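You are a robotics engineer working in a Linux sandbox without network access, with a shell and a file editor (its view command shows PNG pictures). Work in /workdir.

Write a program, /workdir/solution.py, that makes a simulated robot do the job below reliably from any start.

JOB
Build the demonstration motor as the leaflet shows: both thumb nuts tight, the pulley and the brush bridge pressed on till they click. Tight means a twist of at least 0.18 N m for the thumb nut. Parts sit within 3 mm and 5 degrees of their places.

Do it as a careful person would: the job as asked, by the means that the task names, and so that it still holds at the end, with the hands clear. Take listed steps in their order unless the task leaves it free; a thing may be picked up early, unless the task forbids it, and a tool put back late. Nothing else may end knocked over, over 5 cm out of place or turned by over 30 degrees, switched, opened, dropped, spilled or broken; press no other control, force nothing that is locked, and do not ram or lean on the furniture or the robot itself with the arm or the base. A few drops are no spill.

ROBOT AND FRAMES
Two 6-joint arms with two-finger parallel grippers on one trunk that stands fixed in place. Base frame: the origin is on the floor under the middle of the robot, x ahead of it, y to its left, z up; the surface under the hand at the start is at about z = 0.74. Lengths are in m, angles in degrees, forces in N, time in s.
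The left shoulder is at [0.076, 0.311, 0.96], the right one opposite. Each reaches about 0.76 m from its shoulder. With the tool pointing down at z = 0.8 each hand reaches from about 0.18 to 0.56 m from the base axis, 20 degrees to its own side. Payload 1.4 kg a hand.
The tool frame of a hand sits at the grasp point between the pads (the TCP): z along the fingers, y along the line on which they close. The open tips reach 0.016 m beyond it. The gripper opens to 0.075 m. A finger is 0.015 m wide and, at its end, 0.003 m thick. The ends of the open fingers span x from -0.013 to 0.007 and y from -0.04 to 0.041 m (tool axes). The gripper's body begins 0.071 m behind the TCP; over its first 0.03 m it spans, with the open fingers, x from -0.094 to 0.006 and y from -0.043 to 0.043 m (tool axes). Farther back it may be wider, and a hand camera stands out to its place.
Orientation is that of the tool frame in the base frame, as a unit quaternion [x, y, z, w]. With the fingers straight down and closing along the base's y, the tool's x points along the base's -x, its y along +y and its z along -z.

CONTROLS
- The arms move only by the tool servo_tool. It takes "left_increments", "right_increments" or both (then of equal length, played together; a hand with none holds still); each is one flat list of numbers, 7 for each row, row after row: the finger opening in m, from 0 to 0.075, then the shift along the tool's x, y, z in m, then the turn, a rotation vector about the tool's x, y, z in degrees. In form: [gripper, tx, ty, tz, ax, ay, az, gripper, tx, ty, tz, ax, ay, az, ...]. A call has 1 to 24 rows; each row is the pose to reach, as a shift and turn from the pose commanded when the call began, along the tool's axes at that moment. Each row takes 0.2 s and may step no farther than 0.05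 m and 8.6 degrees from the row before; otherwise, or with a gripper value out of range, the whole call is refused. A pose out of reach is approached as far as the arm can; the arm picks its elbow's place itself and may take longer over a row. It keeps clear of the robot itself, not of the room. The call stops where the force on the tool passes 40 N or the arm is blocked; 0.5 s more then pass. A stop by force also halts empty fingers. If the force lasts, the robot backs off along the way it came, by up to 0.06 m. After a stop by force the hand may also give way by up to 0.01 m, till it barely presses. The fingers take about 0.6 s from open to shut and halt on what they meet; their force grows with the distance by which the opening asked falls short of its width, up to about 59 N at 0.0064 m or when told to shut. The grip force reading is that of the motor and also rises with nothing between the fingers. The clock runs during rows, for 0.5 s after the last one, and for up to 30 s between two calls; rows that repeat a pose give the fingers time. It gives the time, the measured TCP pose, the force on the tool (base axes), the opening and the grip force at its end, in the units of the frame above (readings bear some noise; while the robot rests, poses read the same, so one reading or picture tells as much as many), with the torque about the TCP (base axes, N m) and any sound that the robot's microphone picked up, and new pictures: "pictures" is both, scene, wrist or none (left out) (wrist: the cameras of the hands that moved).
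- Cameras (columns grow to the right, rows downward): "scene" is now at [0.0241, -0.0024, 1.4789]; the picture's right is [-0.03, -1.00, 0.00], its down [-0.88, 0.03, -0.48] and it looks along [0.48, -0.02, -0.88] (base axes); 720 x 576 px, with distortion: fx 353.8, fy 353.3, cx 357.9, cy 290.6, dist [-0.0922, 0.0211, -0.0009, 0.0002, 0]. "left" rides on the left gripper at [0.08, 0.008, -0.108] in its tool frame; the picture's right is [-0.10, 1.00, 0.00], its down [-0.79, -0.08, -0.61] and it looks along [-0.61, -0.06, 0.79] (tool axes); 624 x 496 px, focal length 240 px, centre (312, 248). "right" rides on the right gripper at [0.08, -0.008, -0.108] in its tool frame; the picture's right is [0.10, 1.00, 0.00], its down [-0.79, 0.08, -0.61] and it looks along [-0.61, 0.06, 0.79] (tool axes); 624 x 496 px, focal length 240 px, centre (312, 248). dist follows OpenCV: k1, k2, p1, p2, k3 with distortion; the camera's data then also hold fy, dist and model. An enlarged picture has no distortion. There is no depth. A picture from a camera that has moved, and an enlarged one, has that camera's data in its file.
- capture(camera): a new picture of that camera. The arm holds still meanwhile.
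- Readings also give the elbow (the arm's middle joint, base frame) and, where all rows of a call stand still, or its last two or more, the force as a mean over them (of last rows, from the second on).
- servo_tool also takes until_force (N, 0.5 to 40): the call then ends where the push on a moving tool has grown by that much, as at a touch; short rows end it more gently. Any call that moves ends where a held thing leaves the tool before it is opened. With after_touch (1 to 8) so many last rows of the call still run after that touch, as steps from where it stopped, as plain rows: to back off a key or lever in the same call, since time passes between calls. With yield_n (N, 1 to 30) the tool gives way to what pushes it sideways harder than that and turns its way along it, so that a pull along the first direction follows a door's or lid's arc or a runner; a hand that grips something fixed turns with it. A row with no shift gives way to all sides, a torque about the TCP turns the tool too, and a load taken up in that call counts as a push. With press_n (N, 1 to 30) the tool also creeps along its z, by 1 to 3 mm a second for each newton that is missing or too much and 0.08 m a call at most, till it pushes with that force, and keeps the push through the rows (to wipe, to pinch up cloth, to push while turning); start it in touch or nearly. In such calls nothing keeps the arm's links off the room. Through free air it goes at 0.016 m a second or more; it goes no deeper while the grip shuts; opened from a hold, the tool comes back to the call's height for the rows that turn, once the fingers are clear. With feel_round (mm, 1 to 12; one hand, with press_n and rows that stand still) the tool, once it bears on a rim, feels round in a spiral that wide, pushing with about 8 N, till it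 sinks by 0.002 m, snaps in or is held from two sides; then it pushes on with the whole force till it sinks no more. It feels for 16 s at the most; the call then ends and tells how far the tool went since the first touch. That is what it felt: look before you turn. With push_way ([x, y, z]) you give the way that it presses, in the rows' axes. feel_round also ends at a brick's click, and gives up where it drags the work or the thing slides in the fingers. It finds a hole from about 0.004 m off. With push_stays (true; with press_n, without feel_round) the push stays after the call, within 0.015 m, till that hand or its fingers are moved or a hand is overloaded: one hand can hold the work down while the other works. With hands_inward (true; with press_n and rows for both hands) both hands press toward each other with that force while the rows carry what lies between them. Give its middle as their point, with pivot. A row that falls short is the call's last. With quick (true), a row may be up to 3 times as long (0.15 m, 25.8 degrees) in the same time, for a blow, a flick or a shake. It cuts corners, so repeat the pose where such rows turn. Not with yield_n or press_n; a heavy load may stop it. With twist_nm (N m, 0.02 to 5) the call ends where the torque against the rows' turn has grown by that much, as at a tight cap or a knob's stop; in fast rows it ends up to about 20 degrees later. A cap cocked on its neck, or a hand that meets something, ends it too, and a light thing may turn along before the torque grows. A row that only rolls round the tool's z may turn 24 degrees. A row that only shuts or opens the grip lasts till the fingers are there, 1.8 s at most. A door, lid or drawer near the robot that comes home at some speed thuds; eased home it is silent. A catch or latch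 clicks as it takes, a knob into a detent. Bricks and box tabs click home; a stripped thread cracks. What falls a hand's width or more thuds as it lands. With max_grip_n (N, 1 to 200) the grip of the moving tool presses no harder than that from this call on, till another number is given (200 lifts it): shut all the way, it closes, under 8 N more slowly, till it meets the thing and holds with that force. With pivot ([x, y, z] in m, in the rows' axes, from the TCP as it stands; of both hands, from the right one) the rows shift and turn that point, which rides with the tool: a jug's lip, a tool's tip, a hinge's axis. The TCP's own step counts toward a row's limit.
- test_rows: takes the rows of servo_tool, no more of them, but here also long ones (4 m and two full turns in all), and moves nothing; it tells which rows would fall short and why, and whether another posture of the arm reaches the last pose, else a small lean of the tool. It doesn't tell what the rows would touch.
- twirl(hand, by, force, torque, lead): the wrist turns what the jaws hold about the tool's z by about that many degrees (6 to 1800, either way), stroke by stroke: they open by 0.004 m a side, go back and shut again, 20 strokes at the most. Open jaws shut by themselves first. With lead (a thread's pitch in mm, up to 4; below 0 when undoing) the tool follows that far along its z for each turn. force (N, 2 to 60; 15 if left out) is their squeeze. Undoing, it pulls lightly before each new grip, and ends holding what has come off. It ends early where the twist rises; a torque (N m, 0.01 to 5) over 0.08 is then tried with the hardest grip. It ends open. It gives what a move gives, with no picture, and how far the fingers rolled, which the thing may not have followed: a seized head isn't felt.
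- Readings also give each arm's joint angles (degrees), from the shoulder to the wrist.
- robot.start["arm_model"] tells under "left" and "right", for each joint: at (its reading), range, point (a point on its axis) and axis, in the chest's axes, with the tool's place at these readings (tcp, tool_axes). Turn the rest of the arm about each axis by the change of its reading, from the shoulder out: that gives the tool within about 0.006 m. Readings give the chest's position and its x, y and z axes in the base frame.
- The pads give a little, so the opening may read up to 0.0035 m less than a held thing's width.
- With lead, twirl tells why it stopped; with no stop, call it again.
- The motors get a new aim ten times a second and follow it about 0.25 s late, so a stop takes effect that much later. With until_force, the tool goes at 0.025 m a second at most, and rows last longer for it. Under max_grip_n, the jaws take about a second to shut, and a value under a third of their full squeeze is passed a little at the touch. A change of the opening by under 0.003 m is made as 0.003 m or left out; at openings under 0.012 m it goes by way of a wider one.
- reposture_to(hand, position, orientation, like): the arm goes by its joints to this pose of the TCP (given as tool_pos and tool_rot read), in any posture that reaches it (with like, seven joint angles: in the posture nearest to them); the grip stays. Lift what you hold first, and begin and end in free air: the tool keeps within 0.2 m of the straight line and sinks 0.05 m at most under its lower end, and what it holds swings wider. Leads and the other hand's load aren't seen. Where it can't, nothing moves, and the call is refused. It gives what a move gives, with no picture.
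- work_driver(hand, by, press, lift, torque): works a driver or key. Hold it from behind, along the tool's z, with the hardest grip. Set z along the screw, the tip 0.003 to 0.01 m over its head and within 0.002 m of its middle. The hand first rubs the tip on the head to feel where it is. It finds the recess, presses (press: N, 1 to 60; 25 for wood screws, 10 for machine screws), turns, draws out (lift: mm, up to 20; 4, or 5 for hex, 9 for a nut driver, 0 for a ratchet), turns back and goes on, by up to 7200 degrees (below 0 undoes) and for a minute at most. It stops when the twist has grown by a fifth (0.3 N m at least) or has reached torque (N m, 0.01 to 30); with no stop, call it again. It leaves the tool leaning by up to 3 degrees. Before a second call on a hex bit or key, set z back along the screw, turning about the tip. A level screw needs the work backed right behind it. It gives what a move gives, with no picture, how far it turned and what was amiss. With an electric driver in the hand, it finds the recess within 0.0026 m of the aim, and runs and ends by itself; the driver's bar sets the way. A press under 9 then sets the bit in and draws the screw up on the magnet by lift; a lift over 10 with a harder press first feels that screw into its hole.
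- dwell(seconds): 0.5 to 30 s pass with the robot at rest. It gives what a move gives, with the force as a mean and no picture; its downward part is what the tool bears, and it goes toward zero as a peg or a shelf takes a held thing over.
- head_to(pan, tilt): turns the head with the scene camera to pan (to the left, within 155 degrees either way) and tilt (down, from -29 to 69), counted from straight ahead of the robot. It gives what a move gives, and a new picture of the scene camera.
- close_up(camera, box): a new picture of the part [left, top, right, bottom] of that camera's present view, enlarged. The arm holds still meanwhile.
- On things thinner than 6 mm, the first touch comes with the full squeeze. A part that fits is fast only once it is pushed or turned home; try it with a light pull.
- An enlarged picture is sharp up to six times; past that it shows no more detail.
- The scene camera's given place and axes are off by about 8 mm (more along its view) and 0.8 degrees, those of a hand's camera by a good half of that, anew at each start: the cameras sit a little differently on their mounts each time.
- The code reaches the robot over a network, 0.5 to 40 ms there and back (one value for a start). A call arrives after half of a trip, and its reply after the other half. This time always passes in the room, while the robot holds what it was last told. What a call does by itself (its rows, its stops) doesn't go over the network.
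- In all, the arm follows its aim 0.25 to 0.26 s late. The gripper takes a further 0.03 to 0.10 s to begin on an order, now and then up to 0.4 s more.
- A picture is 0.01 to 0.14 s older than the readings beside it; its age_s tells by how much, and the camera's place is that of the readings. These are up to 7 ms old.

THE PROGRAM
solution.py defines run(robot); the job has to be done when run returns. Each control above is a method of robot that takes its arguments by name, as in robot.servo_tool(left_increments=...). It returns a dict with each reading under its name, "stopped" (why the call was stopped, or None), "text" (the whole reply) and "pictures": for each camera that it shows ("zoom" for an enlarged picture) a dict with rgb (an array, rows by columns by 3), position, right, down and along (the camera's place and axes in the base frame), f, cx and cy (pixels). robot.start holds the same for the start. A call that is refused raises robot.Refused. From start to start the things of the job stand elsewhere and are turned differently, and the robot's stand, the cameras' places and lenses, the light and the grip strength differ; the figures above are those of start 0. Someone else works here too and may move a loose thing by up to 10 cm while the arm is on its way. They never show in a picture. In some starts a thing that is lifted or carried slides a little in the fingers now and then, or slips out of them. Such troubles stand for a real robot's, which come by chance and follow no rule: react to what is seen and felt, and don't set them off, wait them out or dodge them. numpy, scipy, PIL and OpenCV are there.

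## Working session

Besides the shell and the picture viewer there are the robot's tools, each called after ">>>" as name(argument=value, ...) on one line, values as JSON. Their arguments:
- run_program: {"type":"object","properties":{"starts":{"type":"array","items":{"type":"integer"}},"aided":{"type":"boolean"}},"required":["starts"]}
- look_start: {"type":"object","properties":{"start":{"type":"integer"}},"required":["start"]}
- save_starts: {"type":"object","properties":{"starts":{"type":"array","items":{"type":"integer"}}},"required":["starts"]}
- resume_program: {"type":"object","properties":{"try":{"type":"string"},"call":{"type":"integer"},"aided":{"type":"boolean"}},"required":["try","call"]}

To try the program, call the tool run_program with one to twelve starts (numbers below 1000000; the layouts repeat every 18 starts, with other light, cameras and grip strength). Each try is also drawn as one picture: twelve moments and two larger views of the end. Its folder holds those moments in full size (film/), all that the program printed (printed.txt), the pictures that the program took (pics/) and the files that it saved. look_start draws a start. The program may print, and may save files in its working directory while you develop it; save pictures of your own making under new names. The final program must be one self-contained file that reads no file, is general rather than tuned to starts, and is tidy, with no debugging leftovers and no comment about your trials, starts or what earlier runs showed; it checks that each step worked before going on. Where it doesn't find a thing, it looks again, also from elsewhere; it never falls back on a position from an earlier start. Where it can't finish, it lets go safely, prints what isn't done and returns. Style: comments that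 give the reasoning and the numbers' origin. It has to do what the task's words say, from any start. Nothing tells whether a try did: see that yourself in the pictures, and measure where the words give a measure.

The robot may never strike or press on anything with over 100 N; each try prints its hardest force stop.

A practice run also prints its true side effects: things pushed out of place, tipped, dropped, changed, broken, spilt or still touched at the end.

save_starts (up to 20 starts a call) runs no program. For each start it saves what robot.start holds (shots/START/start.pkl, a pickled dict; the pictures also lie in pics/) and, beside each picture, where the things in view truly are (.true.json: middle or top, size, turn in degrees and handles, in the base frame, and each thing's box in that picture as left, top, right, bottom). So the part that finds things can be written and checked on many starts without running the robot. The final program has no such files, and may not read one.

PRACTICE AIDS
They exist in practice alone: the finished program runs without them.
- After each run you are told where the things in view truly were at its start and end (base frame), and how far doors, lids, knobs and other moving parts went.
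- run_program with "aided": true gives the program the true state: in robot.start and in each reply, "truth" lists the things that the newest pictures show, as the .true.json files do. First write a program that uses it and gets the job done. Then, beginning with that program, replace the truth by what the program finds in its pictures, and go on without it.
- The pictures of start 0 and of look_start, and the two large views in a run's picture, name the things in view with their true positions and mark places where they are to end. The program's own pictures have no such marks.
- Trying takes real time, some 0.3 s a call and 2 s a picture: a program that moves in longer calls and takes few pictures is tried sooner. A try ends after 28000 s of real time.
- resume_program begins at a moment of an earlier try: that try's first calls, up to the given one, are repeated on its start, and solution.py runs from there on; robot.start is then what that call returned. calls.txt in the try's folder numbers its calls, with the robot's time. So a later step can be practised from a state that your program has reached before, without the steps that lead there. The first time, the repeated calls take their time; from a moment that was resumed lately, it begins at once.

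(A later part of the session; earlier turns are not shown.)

View /workdir/runs/002_start0/pics/002_zoom.png

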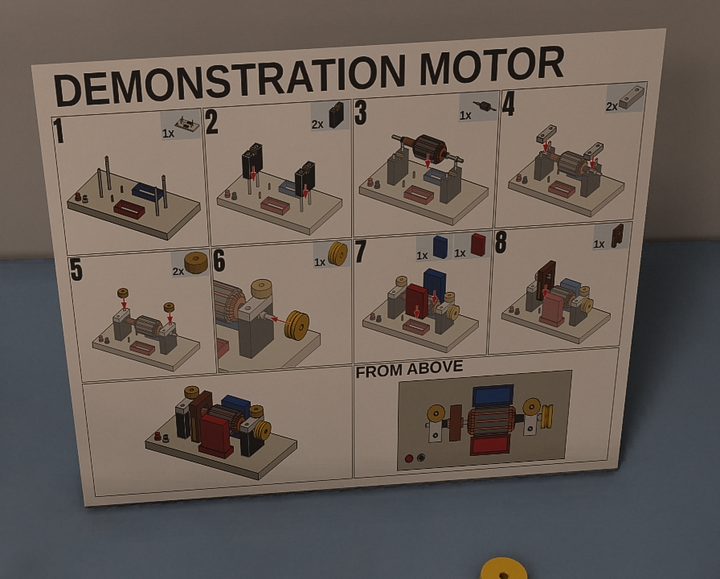

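View /workdir/runs/002_start0/pics/003_zoom.png

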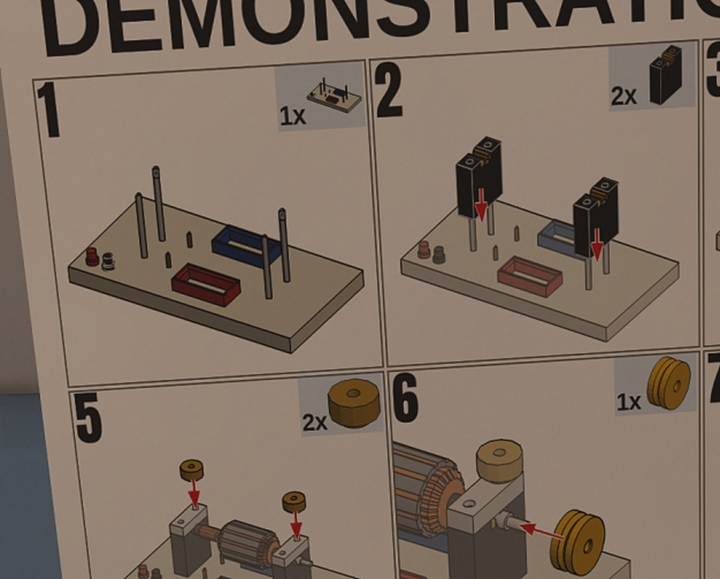

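View /workdir/runs/002_start0/pics/004_zoom.png

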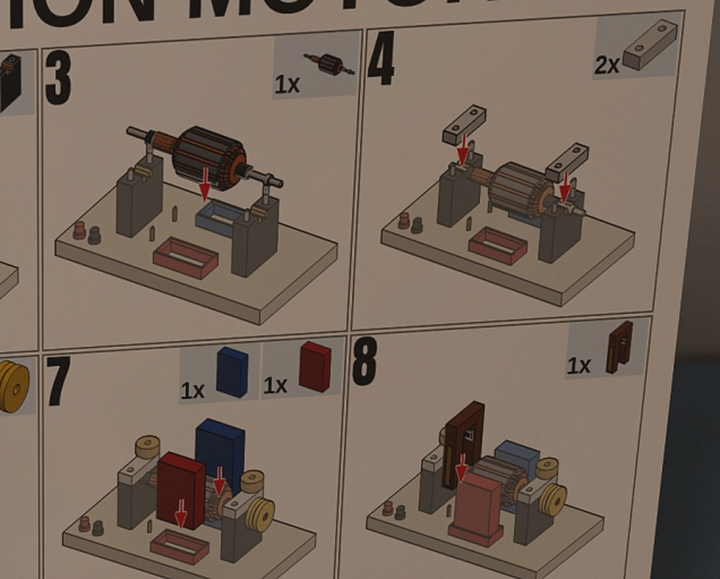

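View /workdir/runs/002_start0/pics/005_zoom.png

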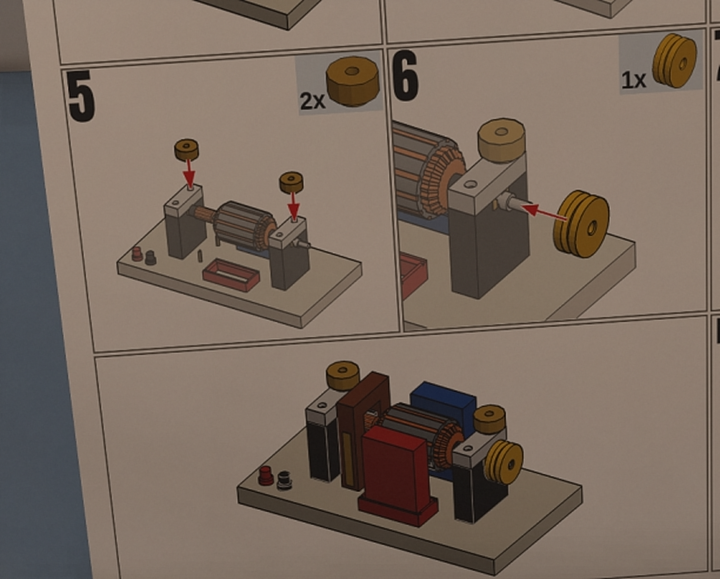

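View /workdir/runs/002_start0/pics/006_zoom.png

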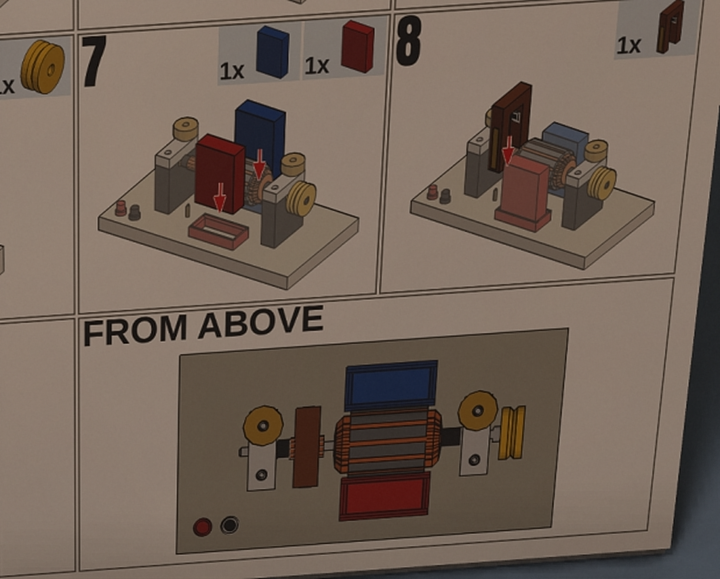

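View /workdir/runs/002_start0/pics/007_zoom.png

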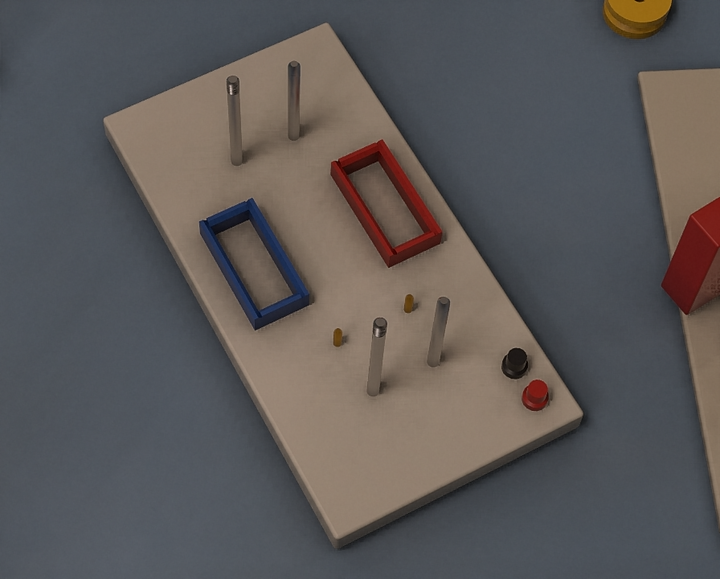

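View /workdir/runs/002_start0/pics/008_zoom.png

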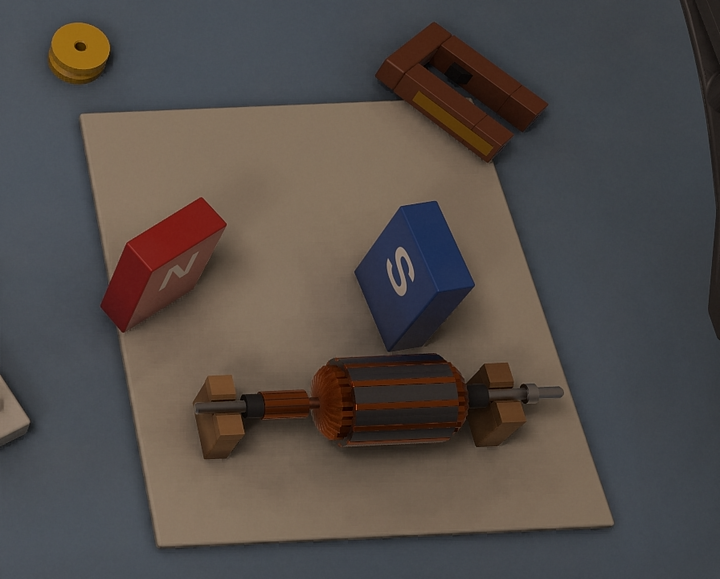

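View /workdir/runs/002_start0/pics/009_zoom.png

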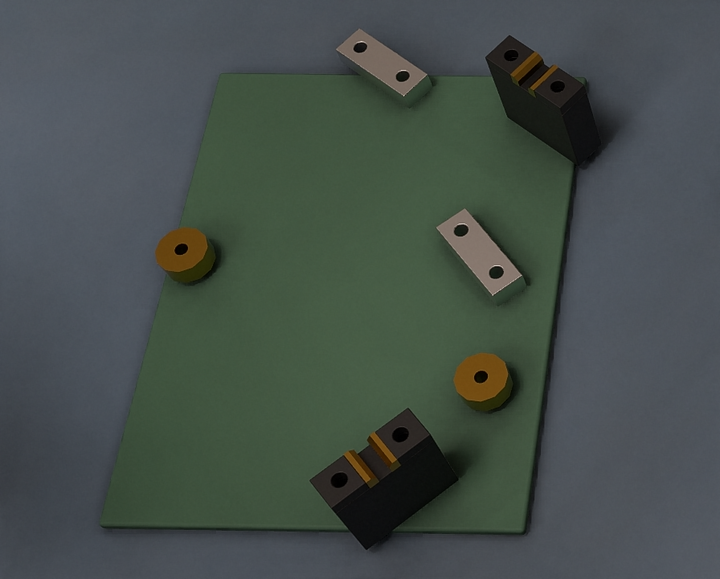

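View /workdir/runs/002_start0/film.png

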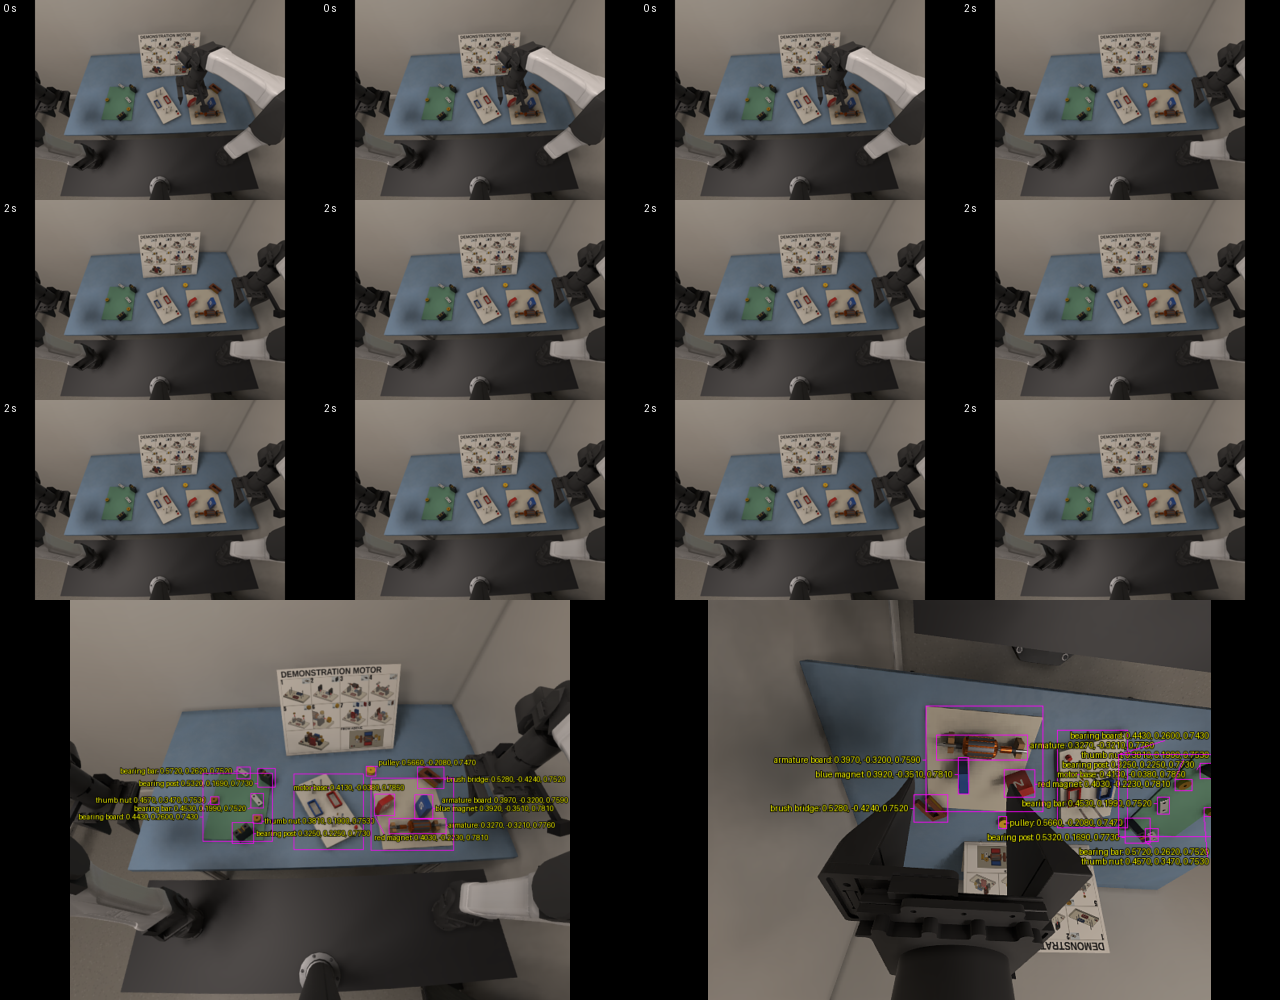

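```bash
cd /workdir; cat shots/0/pics/000_scene.true.json | head -c 1500; echo; python3 - <<'EOF'
import json, pickle, numpy as np
from PIL import Image
for s in range(18):
    T={}
    for c in ('scene','left','right'):
        t=json.load(open(f'shots/{s}/pics/000_{c}.true.json'))
        if isinstance(t,dict): t=t.get('things',t)
        for o in t:
            T[(o['name'],tuple(o['centre']))]=o
    st=pickle.load(open(f'shots/{s}/start.pkl','rb'))
    print('---',s, st['left_tool_pos'], st['right_tool_pos'], st['chest position'], st['head pan, tilt'], st['pictures']['scene']['position'])
    for k in sorted(T):
        o=T[k]; print('  %-15s'%o['name'],o['centre'],o['size'],o['yaw'],o['tilt'],o['foot_top_z'])
ims=[Image.fromarray(pickle.load(open(f'shots/{s}/start.pkl','rb'))['pictures']['scene']['rgb']).crop((80,60,660,420)) for s in range(18)]
for k in range(2):
    W=Image.new('RGB',(580*3,360*3))
    for i in range(9): W.paste(ims[k*9+i],(580*(i%3),360*(i//3)))
    W.save(f'/tmp/m{k}.png')
EOF
```

```text
{"time_s": 0.0, "things": [{"name": "motor base", "centre": [0.413, -0.038, 0.785], "size": [0.25, 0.13, 0.091], "yaw": 25.0, "tilt": 0, "foot_top_z": [0.74, 0.831], "box": [322, 250, 422, 359]}, {"name": "bearing post", "centre": [0.325, 0.225, 0.773], "size": [0.018, 0.052, 0.054], "yaw": 40.0, "tilt": 0, "foot_top_z": [0.746, 0.8], "box": [233, 320, 264, 350]}, {"name": "bearing bar", "centre": [0.572, 0.262, 0.752], "size": [0.018, 0.052, 0.012], "yaw": 141.0, "tilt": 0, "foot_top_z": [0.746, 0.758], "box": [239, 240, 259, 257]}, {"name": "bearing post", "centre": [0.532, 0.169, 0.773], "size": [0.018, 0.052, 0.054], "yaw": 141.0, "tilt": 0, "foot_top_z": [0.746, 0.8], "box": [270, 242, 294, 269]}, {"name": "bearing bar", "centre": [0.453, 0.199, 0.752], "size":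 [0.018, 0.052, 0.012], "yaw": -51.0, "tilt": 0, "foot_top_z": [0.746, 0.758], "box": [260, 278, 278, 299]}, {"name": "armature", "centre": [0.327, -0.321, 0.776], "size": [0.044, 0.044, 0.185], "yaw": 1.0, "tilt": 90, "foot_top_z": [0.754, 0.798], "box": [459, 314, 541, 336]}, {"name": "red magnet", "centre": [0.403, -0.223, 0.781], "size": [0.05, 0.02, 0.07], "yaw": -59.0, "tilt": 0, "foot_top_z": [0.746, 0.816], "box": [438, 279, 465, 310]}, {"name": "blue magnet", "centre": [0.392, -0.351, 0.781], "size": [0.05, 0.02, 0.07], "yaw": 8.0, "tilt": 0, "foot_top_z": [0.746, 0.816], "box": [496, 280, 522, 315]}, {"name": "thumb nut", "centre": [0.457, 0.347, 0.753], "size": [0.026, 0.026, 0.015], "yaw": 64.0, "tilt":
--- 0 [0.2591, 0.4693, 0.9618] [0.2966, -0.1505, 0.9876] [-0.0001, 0.0001, 0.9602] [-1.9, 61.3] [ 0.0241 -0.0024  1.4789]
  armature        [0.327, -0.321, 0.776] [0.044, 0.044, 0.185] 1.0 90 [0.754, 0.798]
  armature board  [0.397, -0.32, 0.759] [0.23, 0.26, 0.039] -89.0 0 [0.74, 0.779]
  bearing bar     [0.453, 0.199, 0.752] [0.018, 0.052, 0.012] -51.0 0 [0.746, 0.758]
  bearing bar     [0.572, 0.262, 0.752] [0.018, 0.052, 0.012] 141.0 0 [0.746, 0.758]
  bearing board   [0.443, 0.26, 0.743] [0.2, 0.26, 0.006] -93.0 0 [0.74, 0.746]
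  bearing post    [0.325, 0.225, 0.773] [0.018, 0.052, 0.054] 40.0 0 [0.746, 0.8]
  bearing post    [0.532, 0.169, 0.773] [0.018, 0.052, 0.054] 141.0 0 [0.746, 0.8]
  blue magnet     [0.392, -0.351, 0.781] [0.05, 0.02, 0.07] 8.0 0 [0.746, 0.816]
  brush bridge    [0.528, -0.424, 0.752] [0.016, 0.052, 0.08] -51.0 90 [0.74, 0.764]
  motor base      [0.413, -0.038, 0.785] [0.25, 0.13, 0.091] 25.0 0 [0.74, 0.831]
  pulley          [0.566, -0.208, 0.747] [0.034, 0.034, 0.015] 11.0 0 [0.74, 0.755]
  red magnet      [0.403, -0.223, 0.781] [0.05, 0.02, 0.07] -59.0 0 [0.746, 0.816]
  thumb nut       [0.381, 0.19, 0.753] [0.026, 0.026, 0.015] -25.0 0 [0.746, 0.761]
  thumb nut       [0.457, 0.347, 0.753] [0.026, 0.026, 0.015] 64.0 0 [0.746, 0.761]
--- 1 [0.3035, 0.1373, 0.9632] [0.3406, -0.1982, 0.9635] [0.0001, 0.0002, 0.9599] [-9.0, 50.7] [ 0.0359 -0.0129  1.4931]
  armature        [0.41, -0.41, 0.776] [0.044, 0.044, 0.185] 0.0 90 [0.754, 0.798]
  armature board  [0.48, -0.41, 0.759] [0.23, 0.26, 0.039] -90.0 0 [0.74, 0.779]
  bearing bar     [0.541, 0.046, 0.752] [0.018, 0.052, 0.012] 80.0 0 [0.746, 0.758]
  bearing bar     [0.572, 0.163, 0.752] [0.018, 0.052, 0.012] 87.0 0 [0.746, 0.758]
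  bearing board   [0.515, 0.142, 0.743] [0.2, 0.26, 0.006] -88.0 0 [0.74, 0.746]
  bearing post    [0.34, 0.186, 0.767] [0.018, 0.052, 0.054] -136.0 0 [0.74, 0.794]
  bearing post    [0.468, 0.277, 0.749] [0.018, 0.052, 0.054] 105.0 90 [0.74, 0.758]
  blue magnet     [0.602, -0.42, 0.781] [0.05, 0.02, 0.07] 148.0 0 [0.746, 0.816]
  brush bridge    [0.609, -0.538, 0.752] [0.016, 0.052, 0.08] -82.0 86 [0.74, 0.765]
  motor base      [0.511, -0.082, 0.785] [0.25, 0.13, 0.091] 171.0 0 [0.74, 0.831]
  pulley          [0.342, -0.413, 0.752] [0.034, 0.034, 0.015] -28.0 15 [0.738, 0.765]
  red magnet      [0.358, -0.297, 0.781] [0.05, 0.02, 0.07] 101.0 0 [0.746, 0.816]
  thumb nut       [0.401, 0.132, 0.753] [0.026, 0.026, 0.015] 76.0 0 [0.746, 0.761]
  thumb nut       [0.6, 0.035, 0.75] [0.026, 0.026, 0.015] 35.0 30 [0.735, 0.766]
--- 2 [0.3039, 0.1346, 0.9639] [0.2759, -0.4407, 1.0057] [-0.0, -0.0001, 0.9599] [0.1, 56.2] [3.0800e-02 1.0000e-04 1.4855e+00]
  armature        [0.427, -0.334, 0.776] [0.044, 0.044, 0.185] 1.0 90 [0.754, 0.798]
  armature board  [0.497, -0.334, 0.759] [0.23, 0.26, 0.039] -89.0 0 [0.74, 0.779]
  bearing bar     [0.418, 0.316, 0.75] [0.018, 0.052, 0.012] -171.0 9 [0.74, 0.76]
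  bearing bar     [0.458, 0.203, 0.752] [0.018, 0.052, 0.012] -114.0 0 [0.746, 0.758]
  bearing board   [0.461, 0.202, 0.743] [0.2, 0.26, 0.006] -92.0 0 [0.74, 0.746]
  bearing post    [0.366, 0.276, 0.773] [0.018, 0.052, 0.054] -13.0 0 [0.746, 0.8]
  bearing post    [0.56, 0.284, 0.773] [0.018, 0.052, 0.054] 58.0 0 [0.746, 0.8]
  blue magnet     [0.592, -0.292, 0.781] [0.05, 0.02, 0.07] -150.0 0 [0.746, 0.816]
  brush bridge    [0.618, -0.352, 0.754] [0.016, 0.052, 0.08] 27.0 90 [0.746, 0.762]
  motor base      [0.473, -0.017, 0.785] [0.25, 0.13, 0.091] -17.0 0 [0.74, 0.831]
  pulley          [0.494, -0.245, 0.753] [0.034, 0.034, 0.015] -179.0 0 [0.746, 0.761]
  red magnet      [0.318, -0.256, 0.75] [0.05, 0.02, 0.07] 81.0 90 [0.74, 0.76]
  thumb nut       [0.363, 0.216, 0.753] [0.026, 0.026, 0.015] -155.0 0 [0.746, 0.761]
  thumb nut       [0.58, 0.208, 0.753] [0.026, 0.026, 0.015] 152.0 0 [0.746, 0.761]
--- 3 [0.275, 0.4456, 0.9963] [0.3389, -0.1973, 0.9634] [0.0001, -0.0001, 0.9599] [-3.4, 68.8] [ 0.0136 -0.0035  1.4704]
  armature        [0.351, -0.362, 0.776] [0.044, 0.044, 0.185] -22.0 90 [0.754, 0.798]
  armature board  [0.416, -0.388, 0.759] [0.23, 0.26, 0.039] -112.0 0 [0.74, 0.779]
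  bearing bar     [0.293, 0.257, 0.751] [0.018, 0.052, 0.012] 126.0 16 [0.74, 0.763]
  bearing bar     [0.391, 0.163, 0.752] [0.018, 0.052, 0.012] 77.0 0 [0.746, 0.758]
  bearing board   [0.416, 0.169, 0.743] [0.2, 0.26, 0.006] -83.0 0 [0.74, 0.746]
  bearing post    [0.49, 0.14, 0.773] [0.018, 0.052, 0.054] 29.0 0 [0.746, 0.8]
  bearing post    [0.57, 0.103, 0.771] [0.018, 0.052, 0.054] 50.0 10 [0.74, 0.801]
  blue magnet     [0.383, -0.447, 0.781] [0.05, 0.02, 0.07] -150.0 0 [0.746, 0.816]
  brush bridge    [0.507, -0.383, 0.754] [0.016, 0.052, 0.08] 51.0 90 [0.746, 0.762]
  motor base      [0.386, -0.101, 0.785] [0.25, 0.13, 0.091] -21.0 0 [0.74, 0.831]
  motor leaflet   [0.766, -0.137, 0.873] [0.42, 0.193, 0.265] -86.0 0 [0.74, 1.005]
  pulley          [0.451, -0.515, 0.753] [0.034, 0.034, 0.015] -76.0 0 [0.746, 0.761]
  red magnet      [0.509, -0.316, 0.781] [0.05, 0.02, 0.07] 18.0 0 [0.746, 0.816]
  thumb nut       [0.289, 0.167, 0.753] [0.026, 0.026, 0.015] -133.0 0 [0.746, 0.761]
  thumb nut       [0.527, 0.23, 0.753] [0.026, 0.026, 0.015] -128.0 0 [0.746, 0.761]
--- 4 [0.3414, 0.1974, 0.9635] [0.3085, -0.1253, 0.9863] [0.0, -0.0, 0.9599] [-3.4, 60.4] [ 0.0253 -0.0043  1.48  ]
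  armature        [0.321, -0.326, 0.776] [0.044, 0.044, 0.185] 11.0 90 [0.754, 0.798]
  armature board  [0.39, -0.313, 0.759] [0.23, 0.26, 0.039] -79.0 0 [0.74, 0.779]
  bearing bar     [0.456, 0.311, 0.752] [0.018, 0.052, 0.012] -71.0 0 [0.746, 0.758]
  bearing bar     [0.554, 0.348, 0.751] [0.018, 0.052, 0.012] -151.0 12 [0.74, 0.763]
  bearing board   [0.43, 0.245, 0.743] [0.2, 0.26, 0.006] -90.0 0 [0.74, 0.746]
  bearing post    [0.38, 0.148, 0.773] [0.018, 0.052, 0.054] -41.0 0 [0.746, 0.8]
  bearing post    [0.463, 0.153, 0.773] [0.018, 0.052, 0.054] -97.0 0 [0.746, 0.8]
  blue magnet     [0.58, -0.347, 0.75] [0.05, 0.02, 0.07] -100.0 90 [0.74, 0.76]
  brush bridge    [0.402, -0.311, 0.754] [0.016, 0.052, 0.08] 91.0 90 [0.746, 0.762]
  motor base      [0.443, -0.008, 0.785] [0.25, 0.13, 0.091] 167.0 0 [0.74, 0.831]
  pulley          [0.428, -0.418, 0.753] [0.034, 0.034, 0.015] -65.0 0 [0.746, 0.761]
  red magnet      [0.456, -0.204, 0.781] [0.05, 0.02, 0.07] 145.0 0 [0.746, 0.816]
  thumb nut       [0.286, 0.157, 0.747] [0.026, 0.026, 0.015] -146.0 0 [0.74, 0.755]
  thumb nut       [0.291, 0.254, 0.75] [0.026, 0.026, 0.015] 149.0 28 [0.736, 0.765]
--- 5 [0.3163, 0.2387, 0.9629] [0.2686, -0.0522, 0.9628] [-0.0, -0.0001, 0.96] [5.0, 63.2] [0.0214 0.0059 1.4766]
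  armature        [0.298, -0.214, 0.776] [0.044, 0.044, 0.185] 8.0 90 [0.754, 0.798]
  armature board  [0.367, -0.205, 0.759] [0.23, 0.26, 0.039] -83.0 0 [0.74, 0.779]
  bearing bar     [0.254, 0.388, 0.751] [0.018, 0.052, 0.012] 108.0 12 [0.74, 0.763]
  bearing bar     [0.376, 0.406, 0.752] [0.018, 0.052, 0.012] -170.0 0 [0.746, 0.758]
  bearing board   [0.395, 0.322, 0.743] [0.2, 0.26, 0.006] -84.0 0 [0.74, 0.746]
  bearing post    [0.308, 0.311, 0.773] [0.018, 0.052, 0.054] 116.0 0 [0.746, 0.8]
  bearing post    [0.481, 0.316, 0.773] [0.018, 0.052, 0.054] -88.0 0 [0.746, 0.8]
  blue magnet     [0.447, -0.187, 0.781] [0.05, 0.02, 0.07] -3.0 0 [0.746, 0.816]
  brush bridge    [0.492, -0.254, 0.754] [0.016, 0.052, 0.08] -21.0 90 [0.746, 0.762]
  motor base      [0.399, 0.042, 0.785] [0.25, 0.13, 0.091] -10.0 0 [0.74, 0.831]
  motor leaflet   [0.708, 0.089, 0.873] [0.42, 0.193, 0.265] -79.0 0 [0.74, 1.005]
  pulley          [0.244, -0.287, 0.753] [0.034, 0.034, 0.015] -157.0 21 [0.738, 0.768]
  red magnet      [0.379, -0.362, 0.75] [0.05, 0.02, 0.07] 27.0 90 [0.74, 0.76]
  thumb nut       [0.274, 0.257, 0.753] [0.026, 0.026, 0.015] 89.0 0 [0.746, 0.761]
  thumb nut       [0.507, 0.44, 0.751] [0.026, 0.026, 0.015] 33.0 39 [0.734, 0.768]
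--- 6 [0.3138, 0.1184, 0.9631] [0.3404, -0.199, 0.963] [-0.0001, 0.0001, 0.96] [-6.0, 60.9] [ 0.0244 -0.0073  1.4793]
  armature        [0.379, -0.339, 0.776] [0.044, 0.044, 0.185] 2.0 90 [0.754, 0.798]
  armature board  [0.449, -0.338, 0.759] [0.23, 0.26, 0.039] -89.0 0 [0.74, 0.779]
  bearing bar     [0.347, 0.281, 0.752] [0.018, 0.052, 0.012] -101.0 0 [0.746, 0.758]
  bearing bar     [0.427, 0.089, 0.751] [0.018, 0.052, 0.012] 176.0 11 [0.74, 0.762]
  bearing board   [0.424, 0.195, 0.743] [0.2, 0.26, 0.006] -86.0 0 [0.74, 0.746]
  bearing post    [0.406, 0.183, 0.773] [0.018, 0.052, 0.054] -145.0 0 [0.746, 0.8]
  bearing post    [0.529, 0.289, 0.773] [0.018, 0.052, 0.054] 174.0 0 [0.746, 0.8]
  blue magnet     [0.583, -0.499, 0.75] [0.05, 0.02, 0.07] -134.0 90 [0.74, 0.76]
  brush bridge    [0.312, -0.294, 0.753] [0.016, 0.052, 0.08] -179.0 98 [0.74, 0.767]
  motor base      [0.394, -0.083, 0.785] [0.25, 0.13, 0.091] -16.0 0 [0.74, 0.831]
  motor leaflet   [0.738, 0.027, 0.873] [0.42, 0.193, 0.265] -106.0 0 [0.74, 1.005]
  pulley          [0.465, -0.267, 0.753] [0.034, 0.034, 0.015] -13.0 0 [0.746, 0.761]
  red magnet      [0.552, -0.35, 0.781] [0.05, 0.02, 0.07] -35.0 0 [0.746, 0.816]
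  thumb nut       [0.29, 0.112, 0.751] [0.026, 0.026, 0.015] -152.0 41 [0.734, 0.768]
  thumb nut       [0.324, 0.182, 0.753] [0.026, 0.026, 0.015] -86.0 0 [0.746, 0.761]
--- 7 [0.2921, 0.1609, 0.9968] [0.2543, -0.0965, 1.0101] [-0.0002, -0.0, 0.96] [-6.7, 61.1] [ 0.0239 -0.0083  1.4791]
  armature        [0.36, -0.31, 0.776] [0.044, 0.044, 0.185] 0.0 90 [0.754, 0.798]
  armature board  [0.43, -0.31, 0.759] [0.23, 0.26, 0.039] -90.0 0 [0.74, 0.779]
  bearing bar     [0.332, 0.114, 0.749] [0.018, 0.052, 0.012] -91.0 90 [0.74, 0.758]
  bearing bar     [0.416, 0.153, 0.752] [0.018, 0.052, 0.012] 128.0 0 [0.746, 0.758]
  bearing board   [0.44, 0.243, 0.743] [0.2, 0.26, 0.006] -84.0 0 [0.74, 0.746]
  bearing post    [0.457, 0.25, 0.773] [0.018, 0.052, 0.054] 51.0 0 [0.746, 0.8]
  bearing post    [0.532, 0.275, 0.773] [0.018, 0.052, 0.054] -168.0 0 [0.746, 0.8]
  blue magnet     [0.443, -0.252, 0.781] [0.05, 0.02, 0.07] -98.0 0 [0.746, 0.816]
  brush bridge    [0.286, -0.242, 0.753] [0.016, 0.052, 0.08] 180.0 95 [0.74, 0.765]
  motor base      [0.412, -0.019, 0.785] [0.25, 0.13, 0.091] -150.0 0 [0.74, 0.831]
  pulley          [0.53, -0.249, 0.753] [0.034, 0.034, 0.015] 66.0 0 [0.746, 0.761]
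  red magnet      [0.606, -0.38, 0.75] [0.05, 0.02, 0.07] 62.0 90 [0.74, 0.76]
  thumb nut       [0.482, 0.14, 0.751] [0.026, 0.026, 0.015] 67.0 41 [0.734, 0.767]
  thumb nut       [0.568, 0.352, 0.748] [0.026, 0.026, 0.015] 109.0 7 [0.739, 0.758]
--- 8 [0.3008, 0.1468, 0.9828] [0.2979, -0.1492, 1.0182] [0.0002, 0.0, 0.9599] [-6.4, 60.8] [ 0.0245 -0.0079  1.4791]
  armature        [0.356, -0.307, 0.776] [0.044, 0.044, 0.185] 3.0 90 [0.754, 0.798]
  armature board  [0.426, -0.303, 0.759] [0.23, 0.26, 0.039] -87.0 0 [0.74, 0.779]
  bearing bar     [0.389, 0.254, 0.752] [0.018, 0.052, 0.012] 175.0 0 [0.746, 0.758]
  bearing bar     [0.551, 0.345, 0.752] [0.018, 0.052, 0.012] -78.0 0 [0.746, 0.758]
  bearing board   [0.427, 0.25, 0.743] [0.2, 0.26, 0.006] -88.0 0 [0.74, 0.746]
  bearing post    [0.301, 0.159, 0.773] [0.018, 0.052, 0.054] 176.0 0 [0.746, 0.8]
  bearing post    [0.541, 0.287, 0.773] [0.018, 0.052, 0.054] 30.0 0 [0.746, 0.8]
  blue magnet     [0.441, -0.15, 0.761] [0.05, 0.02, 0.07] -10.0 70 [0.74, 0.783]
  brush bridge    [0.415, -0.341, 0.754] [0.016, 0.052, 0.08] 16.0 90 [0.746, 0.762]
  motor base      [0.484, -0.011, 0.785] [0.25, 0.13, 0.091] 79.0 0 [0.74, 0.831]
  pulley          [0.287, -0.246, 0.752] [0.034, 0.034, 0.015] -132.0 18 [0.738, 0.767]
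  red magnet      [0.532, -0.277, 0.781] [0.05, 0.02, 0.07] -44.0 0 [0.746, 0.816]
  thumb nut       [0.401, 0.183, 0.753] [0.026, 0.026, 0.015] -15.0 0 [0.746, 0.761]
  thumb nut       [0.508, 0.227, 0.753] [0.026, 0.026, 0.015] 20.0 0 [0.746, 0.761]
--- 9 [0.2921, 0.1643, 1.0179] [0.2598, -0.0804, 1.01] [-0.0001, 0.0002, 0.9601] [-1.9, 62.0] [ 0.0232 -0.0022  1.478 ]
  armature        [0.351, -0.332, 0.776] [0.044, 0.044, 0.185] -4.0 90 [0.754, 0.798]
  armature board  [0.421, -0.337, 0.759] [0.23, 0.26, 0.039] -94.0 0 [0.74, 0.779]
  bearing bar     [0.44, 0.154, 0.752] [0.018, 0.052, 0.012] -80.0 0 [0.746, 0.758]
  bearing bar     [0.548, 0.324, 0.752] [0.018, 0.052, 0.012] 143.0 0 [0.746, 0.758]
  bearing board   [0.43, 0.245, 0.743] [0.2, 0.26, 0.006] -90.0 0 [0.74, 0.746]
  bearing post    [0.376, 0.334, 0.773] [0.018, 0.052, 0.054] 82.0 0 [0.746, 0.8]
  bearing post    [0.509, 0.15, 0.773] [0.018, 0.052, 0.054] -171.0 0 [0.746, 0.8]
  blue magnet     [0.527, -0.437, 0.781] [0.05, 0.02, 0.07] -43.0 0 [0.746, 0.816]
  brush bridge    [0.439, -0.266, 0.754] [0.016, 0.052, 0.08] 167.0 90 [0.746, 0.762]
  motor base      [0.425, -0.047, 0.785] [0.25, 0.13, 0.091] -79.0 0 [0.74, 0.831]
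  pulley          [0.459, -0.403, 0.753] [0.034, 0.034, 0.015] 27.0 0 [0.746, 0.761]
  red magnet      [0.3, -0.249, 0.781] [0.05, 0.02, 0.07] -111.0 0 [0.746, 0.816]
  thumb nut       [0.438, 0.339, 0.753] [0.026, 0.026, 0.015] -77.0 0 [0.746, 0.761]
  thumb nut       [0.486, 0.31, 0.753] [0.026, 0.026, 0.015] -73.0 0 [0.746, 0.761]
--- 10 [0.2963, 0.1561, 0.9865] [0.2813, -0.4337, 0.9851] [0.0001, 0.0001, 0.9601] [-4.7, 55.2] [ 0.0316 -0.0064  1.4867]
  armature        [0.33, -0.296, 0.776] [0.044, 0.044, 0.185] 0.0 90 [0.754, 0.798]
  armature board  [0.4, -0.297, 0.759] [0.23, 0.26, 0.039] -91.0 0 [0.74, 0.779]
  bearing bar     [0.313, 0.258, 0.752] [0.018, 0.052, 0.012] -45.0 14 [0.74, 0.764]
  bearing bar     [0.518, 0.337, 0.752] [0.018, 0.052, 0.012] -92.0 0 [0.746, 0.758]
  bearing board   [0.444, 0.247, 0.743] [0.2, 0.26, 0.006] -92.0 0 [0.74, 0.746]
  bearing post    [0.432, 0.121, 0.759] [0.018, 0.052, 0.054] -92.0 67 [0.74, 0.777]
  blue magnet     [0.58, -0.354, 0.75] [0.05, 0.02, 0.07] -77.0 90 [0.74, 0.76]
  brush bridge    [0.447, -0.302, 0.754] [0.016, 0.052, 0.08] 176.0 90 [0.746, 0.762]
  motor base      [0.462, -0.026, 0.785] [0.25, 0.13, 0.091] -92.0 0 [0.74, 0.831]
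  pulley          [0.488, -0.395, 0.753] [0.034, 0.034, 0.015] -92.0 0 [0.746, 0.761]
  red magnet      [0.384, -0.259, 0.781] [0.05, 0.02, 0.07] -109.0 0 [0.746, 0.816]
  thumb nut       [0.292, 0.17, 0.747] [0.026, 0.026, 0.015] -75.0 0 [0.74, 0.755]
  thumb nut       [0.408, 0.281, 0.753] [0.026, 0.026, 0.015] 41.0 0 [0.746, 0.761]
--- 11 [0.2263, 0.4961, 1.019] [0.2688, -0.05, 0.9637] [0.0002, -0.0, 0.9601] [-4.0, 61.6] [ 0.0236 -0.0049  1.4785]
  armature        [0.36, -0.26, 0.776] [0.044, 0.044, 0.185] 1.0 90 [0.754, 0.798]
  armature board  [0.43, -0.26, 0.759] [0.23, 0.26, 0.039] -90.0 0 [0.74, 0.779]
  bearing bar     [0.453, 0.202, 0.752] [0.018, 0.052, 0.012] -159.0 0 [0.746, 0.758]
  bearing bar     [0.538, 0.22, 0.752] [0.018, 0.052, 0.012] 69.0 0 [0.746, 0.758]
  bearing board   [0.445, 0.293, 0.743] [0.2, 0.26, 0.006] -80.0 0 [0.74, 0.746]
  bearing post    [0.462, 0.369, 0.773] [0.018, 0.052, 0.054] 103.0 0 [0.746, 0.8]
  bearing post    [0.548, 0.305, 0.773] [0.018, 0.052, 0.054] -39.0 0 [0.746, 0.8]
  blue magnet     [0.489, -0.295, 0.781] [0.05, 0.02, 0.07] 82.0 0 [0.746, 0.816]
  brush bridge    [0.563, -0.314, 0.754] [0.016, 0.052, 0.08] 0.0 96 [0.74, 0.767]
  motor base      [0.433, 0.061, 0.785] [0.25, 0.13, 0.091] 5.0 0 [0.74, 0.831]
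  pulley          [0.288, -0.151, 0.751] [0.034, 0.034, 0.015] 123.0 12 [0.739, 0.763]
  red magnet      [0.407, -0.414, 0.753] [0.05, 0.02, 0.07] 133.0 93 [0.74, 0.766]
  thumb nut       [0.426, 0.303, 0.753] [0.026, 0.026, 0.015] 99.0 0 [0.746, 0.761]
  thumb nut       [0.463, 0.407, 0.748] [0.026, 0.026, 0.015] 26.0 7 [0.739, 0.758]
--- 12 [0.3408, 0.2004, 0.9634] [0.2656, -0.0675, 1.0094] [0.0002, -0.0, 0.96] [-1.2, 57.3] [ 0.0293 -0.0016  1.484 ]
  armature        [0.425, -0.315, 0.776] [0.044, 0.044, 0.185] 3.0 90 [0.754, 0.798]
  armature board  [0.495, -0.313, 0.759] [0.23, 0.26, 0.039] -88.0 0 [0.74, 0.779]
  bearing bar     [0.339, 0.268, 0.75] [0.018, 0.052, 0.012] 34.0 10 [0.74, 0.76]
  bearing bar     [0.458, 0.249, 0.752] [0.018, 0.052, 0.012] -83.0 0 [0.746, 0.758]
  bearing board   [0.482, 0.252, 0.743] [0.2, 0.26, 0.006] -91.0 0 [0.74, 0.746]
  bearing post    [0.408, 0.388, 0.752] [0.018, 0.052, 0.054] 89.0 94 [0.74, 0.764]
  bearing post    [0.647, 0.334, 0.749] [0.018, 0.052, 0.054] -25.0 90 [0.74, 0.758]
  blue magnet     [0.531, -0.476, 0.75] [0.05, 0.02, 0.07] 168.0 90 [0.74, 0.76]
  brush bridge    [0.37, -0.306, 0.754] [0.016, 0.052, 0.08] -171.0 90 [0.746, 0.762]
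  motor base      [0.513, 0.016, 0.785] [0.25, 0.13, 0.091] -158.0 0 [0.74, 0.831]
  pulley          [0.548, -0.36, 0.753] [0.034, 0.034, 0.015] 54.0 0 [0.746, 0.761]
  red magnet      [0.56, -0.152, 0.75] [0.05, 0.02, 0.07] 179.0 90 [0.74, 0.76]
  thumb nut       [0.395, 0.202, 0.753] [0.026, 0.026, 0.015] -114.0 0 [0.746, 0.761]
  thumb nut       [0.547, 0.346, 0.753] [0.026, 0.026, 0.015] 153.0 0 [0.746, 0.761]
--- 13 [0.3077, 0.1336, 0.9839] [0.2994, -0.1485, 0.9636] [0.0001, -0.0001, 0.96] [-4.7, 63.0] [ 0.0216 -0.0056  1.4768]
  armature        [0.319, -0.313, 0.776] [0.044, 0.044, 0.185] 3.0 90 [0.754, 0.798]
  armature board  [0.389, -0.311, 0.759] [0.23, 0.26, 0.039] -88.0 0 [0.74, 0.779]
  bearing bar     [0.262, 0.348, 0.751] [0.018, 0.052, 0.012] -101.0 26 [0.74, 0.762]
  bearing bar     [0.501, 0.141, 0.751] [0.018, 0.052, 0.012] 51.0 14 [0.74, 0.763]
  bearing board   [0.38, 0.245, 0.743] [0.2, 0.26, 0.006] -90.0 0 [0.74, 0.746]
  bearing post    [0.302, 0.253, 0.773] [0.018, 0.052, 0.054] 10.0 0 [0.746, 0.8]
  bearing post    [0.494, 0.205, 0.773] [0.018, 0.052, 0.054] -102.0 0 [0.746, 0.8]
  blue magnet     [0.476, -0.4, 0.781] [0.05, 0.02, 0.07] 125.0 0 [0.746, 0.816]
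  brush bridge    [0.28, -0.198, 0.754] [0.016, 0.052, 0.08] 92.0 96 [0.74, 0.768]
  motor base      [0.39, -0.022, 0.785] [0.25, 0.13, 0.091] -177.0 0 [0.74, 0.831]
  motor leaflet   [0.695, -0.04, 0.873] [0.42, 0.193, 0.265] -76.0 0 [0.74, 1.005]
  pulley          [0.396, -0.433, 0.752] [0.034, 0.034, 0.015] 113.0 15 [0.739, 0.765]
  red magnet      [0.425, -0.258, 0.781] [0.05, 0.02, 0.07] 83.0 0 [0.746, 0.816]
  thumb nut       [0.328, 0.157, 0.753] [0.026, 0.026, 0.015] -73.0 0 [0.746, 0.761]
  thumb nut       [0.407, 0.161, 0.753] [0.026, 0.026, 0.015] 141.0 0 [0.746, 0.761]
--- 14 [0.3335, 0.2111, 0.9629] [0.2655, -0.0643, 0.985] [-0.0001, -0.0, 0.9599] [1.7, 60.9] [0.0246 0.0021 1.4794]
  armature        [0.361, -0.3, 0.776] [0.044, 0.044, 0.185] 2.0 90 [0.754, 0.798]
  armature board  [0.431, -0.297, 0.759] [0.23, 0.26, 0.039] -88.0 0 [0.74, 0.779]
  bearing bar     [0.297, 0.14, 0.746] [0.018, 0.052, 0.012] -98.0 0 [0.74, 0.752]
  bearing bar     [0.424, 0.351, 0.751] [0.018, 0.052, 0.012] -47.0 11 [0.74, 0.761]
  bearing board   [0.431, 0.241, 0.743] [0.2, 0.26, 0.006] -95.0 0 [0.74, 0.746]
  bearing post    [0.374, 0.156, 0.773] [0.018, 0.052, 0.054] 50.0 0 [0.746, 0.8]
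  bearing post    [0.591, 0.231, 0.752] [0.018, 0.052, 0.054] -5.0 94 [0.74, 0.765]
  blue magnet     [0.532, -0.302, 0.781] [0.05, 0.02, 0.07] 150.0 0 [0.746, 0.816]
  brush bridge    [0.472, -0.208, 0.754] [0.016, 0.052, 0.08] 117.0 90 [0.746, 0.762]
  motor base      [0.387, 0.024, 0.785] [0.25, 0.13, 0.091] 1.0 0 [0.74, 0.831]
  pulley          [0.477, -0.418, 0.752] [0.034, 0.034, 0.015] -154.0 15 [0.739, 0.765]
  red magnet      [0.308, -0.188, 0.781] [0.05, 0.02, 0.07] 79.0 0 [0.746, 0.816]
  thumb nut       [0.314, 0.235, 0.753] [0.026, 0.026, 0.015] -31.0 0 [0.746, 0.761]
  thumb nut       [0.384, 0.273, 0.753] [0.026, 0.026, 0.015] 27.0 0 [0.746, 0.761]
--- 15 [0.3095, 0.2465, 0.9905] [0.2907, -0.4208, 1.0055] [0.0, 0.0001, 0.9599] [4.2, 53.0] [0.0343 0.0059 1.4898]
  armature        [0.371, -0.267, 0.776] [0.044, 0.044, 0.185] 10.0 90 [0.754, 0.798]
  armature board  [0.44, -0.255, 0.759] [0.23, 0.26, 0.039] -80.0 0 [0.74, 0.779]
  bearing bar     [0.286, 0.364, 0.75] [0.018, 0.052, 0.012] -24.0 13 [0.74, 0.76]
  bearing bar     [0.479, 0.436, 0.752] [0.018, 0.052, 0.012] -116.0 0 [0.746, 0.758]
  bearing board   [0.426, 0.345, 0.743] [0.2, 0.26, 0.006] -93.0 0 [0.74, 0.746]
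  bearing post    [0.343, 0.335, 0.773] [0.018, 0.052, 0.054] 178.0 0 [0.746, 0.8]
  bearing post    [0.357, 0.224, 0.76] [0.018, 0.052, 0.054] -96.0 65 [0.74, 0.779]
  blue magnet     [0.566, -0.099, 0.775] [0.05, 0.02, 0.07] 108.0 0 [0.74, 0.81]
  brush bridge    [0.47, -0.187, 0.754] [0.016, 0.052, 0.08] -83.0 90 [0.746, 0.762]
  motor base      [0.409, 0.076, 0.785] [0.25, 0.13, 0.091] -40.0 0 [0.74, 0.831]
  pulley          [0.3, -0.184, 0.753] [0.034, 0.034, 0.015] 108.0 0 [0.746, 0.761]
  red magnet      [0.552, -0.231, 0.781] [0.05, 0.02, 0.07] -81.0 0 [0.746, 0.816]
  thumb nut       [0.473, 0.378, 0.753] [0.026, 0.026, 0.015] 105.0 0 [0.746, 0.761]
  thumb nut       [0.512, 0.284, 0.753] [0.026, 0.026, 0.015] -34.0 0 [0.746, 0.761]
--- 16 [0.2851, 0.4274, 0.96] [0.2803, -0.1805, 1.005] [-0.0001, -0.0001, 0.9601] [-6.6, 52.2] [ 0.0348 -0.0094  1.4909]
  armature        [0.372, -0.404, 0.776] [0.044, 0.044, 0.185] -9.0 90 [0.754, 0.798]
  armature board  [0.44, -0.417, 0.759] [0.23, 0.26, 0.039] -100.0 0 [0.74, 0.779]
  bearing bar     [0.421, 0.089, 0.752] [0.018, 0.052, 0.012] -28.0 0 [0.746, 0.758]
  bearing bar     [0.473, 0.152, 0.752] [0.018, 0.052, 0.012] 91.0 0 [0.746, 0.758]
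  bearing board   [0.453, 0.161, 0.743] [0.2, 0.26, 0.006] -87.0 0 [0.74, 0.746]
  bearing post    [0.45, 0.255, 0.773] [0.018, 0.052, 0.054] -40.0 0 [0.746, 0.8]
  bearing post    [0.523, 0.071, 0.773] [0.018, 0.052, 0.054] 125.0 0 [0.746, 0.8]
  blue magnet     [0.471, -0.529, 0.781] [0.05, 0.02, 0.07] -77.0 0 [0.746, 0.816]
  brush bridge    [0.566, -0.41, 0.754] [0.016, 0.052, 0.08] -71.0 90 [0.746, 0.762]
  motor base      [0.528, -0.121, 0.785] [0.25, 0.13, 0.091] 85.0 0 [0.74, 0.831]
  pulley          [0.475, -0.328, 0.753] [0.034, 0.034, 0.015] 163.0 0 [0.746, 0.761]
  red magnet      [0.473, -0.456, 0.781] [0.05, 0.02, 0.07] 3.0 0 [0.746, 0.816]
  thumb nut       [0.514, 0.211, 0.753] [0.026, 0.026, 0.015] 125.0 0 [0.746, 0.761]
  thumb nut       [0.613, 0.245, 0.747] [0.026, 0.026, 0.015] 131.0 0 [0.74, 0.755]
--- 17 [0.2902, 0.4196, 0.9607] [0.3033, -0.2473, 0.9629] [0.0001, -0.0002, 0.9599] [-12.8, 64.4] [ 0.0183 -0.0146  1.4752]
  armature        [0.36, -0.41, 0.776] [0.044, 0.044, 0.185] 1.0 90 [0.754, 0.798]
  armature board  [0.43, -0.41, 0.759] [0.23, 0.26, 0.039] -90.0 0 [0.74, 0.779]
  bearing bar     [0.419, 0.099, 0.752] [0.018, 0.052, 0.012] -61.0 0 [0.746, 0.758]
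  bearing bar     [0.448, 0.244, 0.752] [0.018, 0.052, 0.012] 159.0 13 [0.74, 0.764]
  bearing board   [0.404, 0.148, 0.743] [0.2, 0.26, 0.006] -99.0 0 [0.74, 0.746]
  bearing post    [0.314, 0.214, 0.773] [0.018, 0.052, 0.054] 49.0 0 [0.746, 0.8]
  bearing post    [0.52, 0.163, 0.773] [0.018, 0.052, 0.054] -115.0 0 [0.746, 0.8]
  blue magnet     [0.431, -0.505, 0.781] [0.05, 0.02, 0.07] -2.0 0 [0.746, 0.816]
  brush bridge    [0.574, -0.339, 0.753] [0.016, 0.052, 0.08] 0.0 86 [0.74, 0.765]
  motor base      [0.495, -0.118, 0.785] [0.25, 0.13, 0.091] -89.0 0 [0.74, 0.831]
  pulley          [0.294, -0.327, 0.752] [0.034, 0.034, 0.015] 53.0 17 [0.738, 0.766]
  red magnet      [0.374, -0.573, 0.75] [0.05, 0.02, 0.07] 28.0 90 [0.74, 0.76]
  thumb nut       [0.321, 0.068, 0.753] [0.026, 0.026, 0.015] -31.0 0 [0.746, 0.761]
  thumb nut       [0.454, 0.146, 0.753] [0.026, 0.026, 0.015] -76.0 0 [0.746, 0.761]
```

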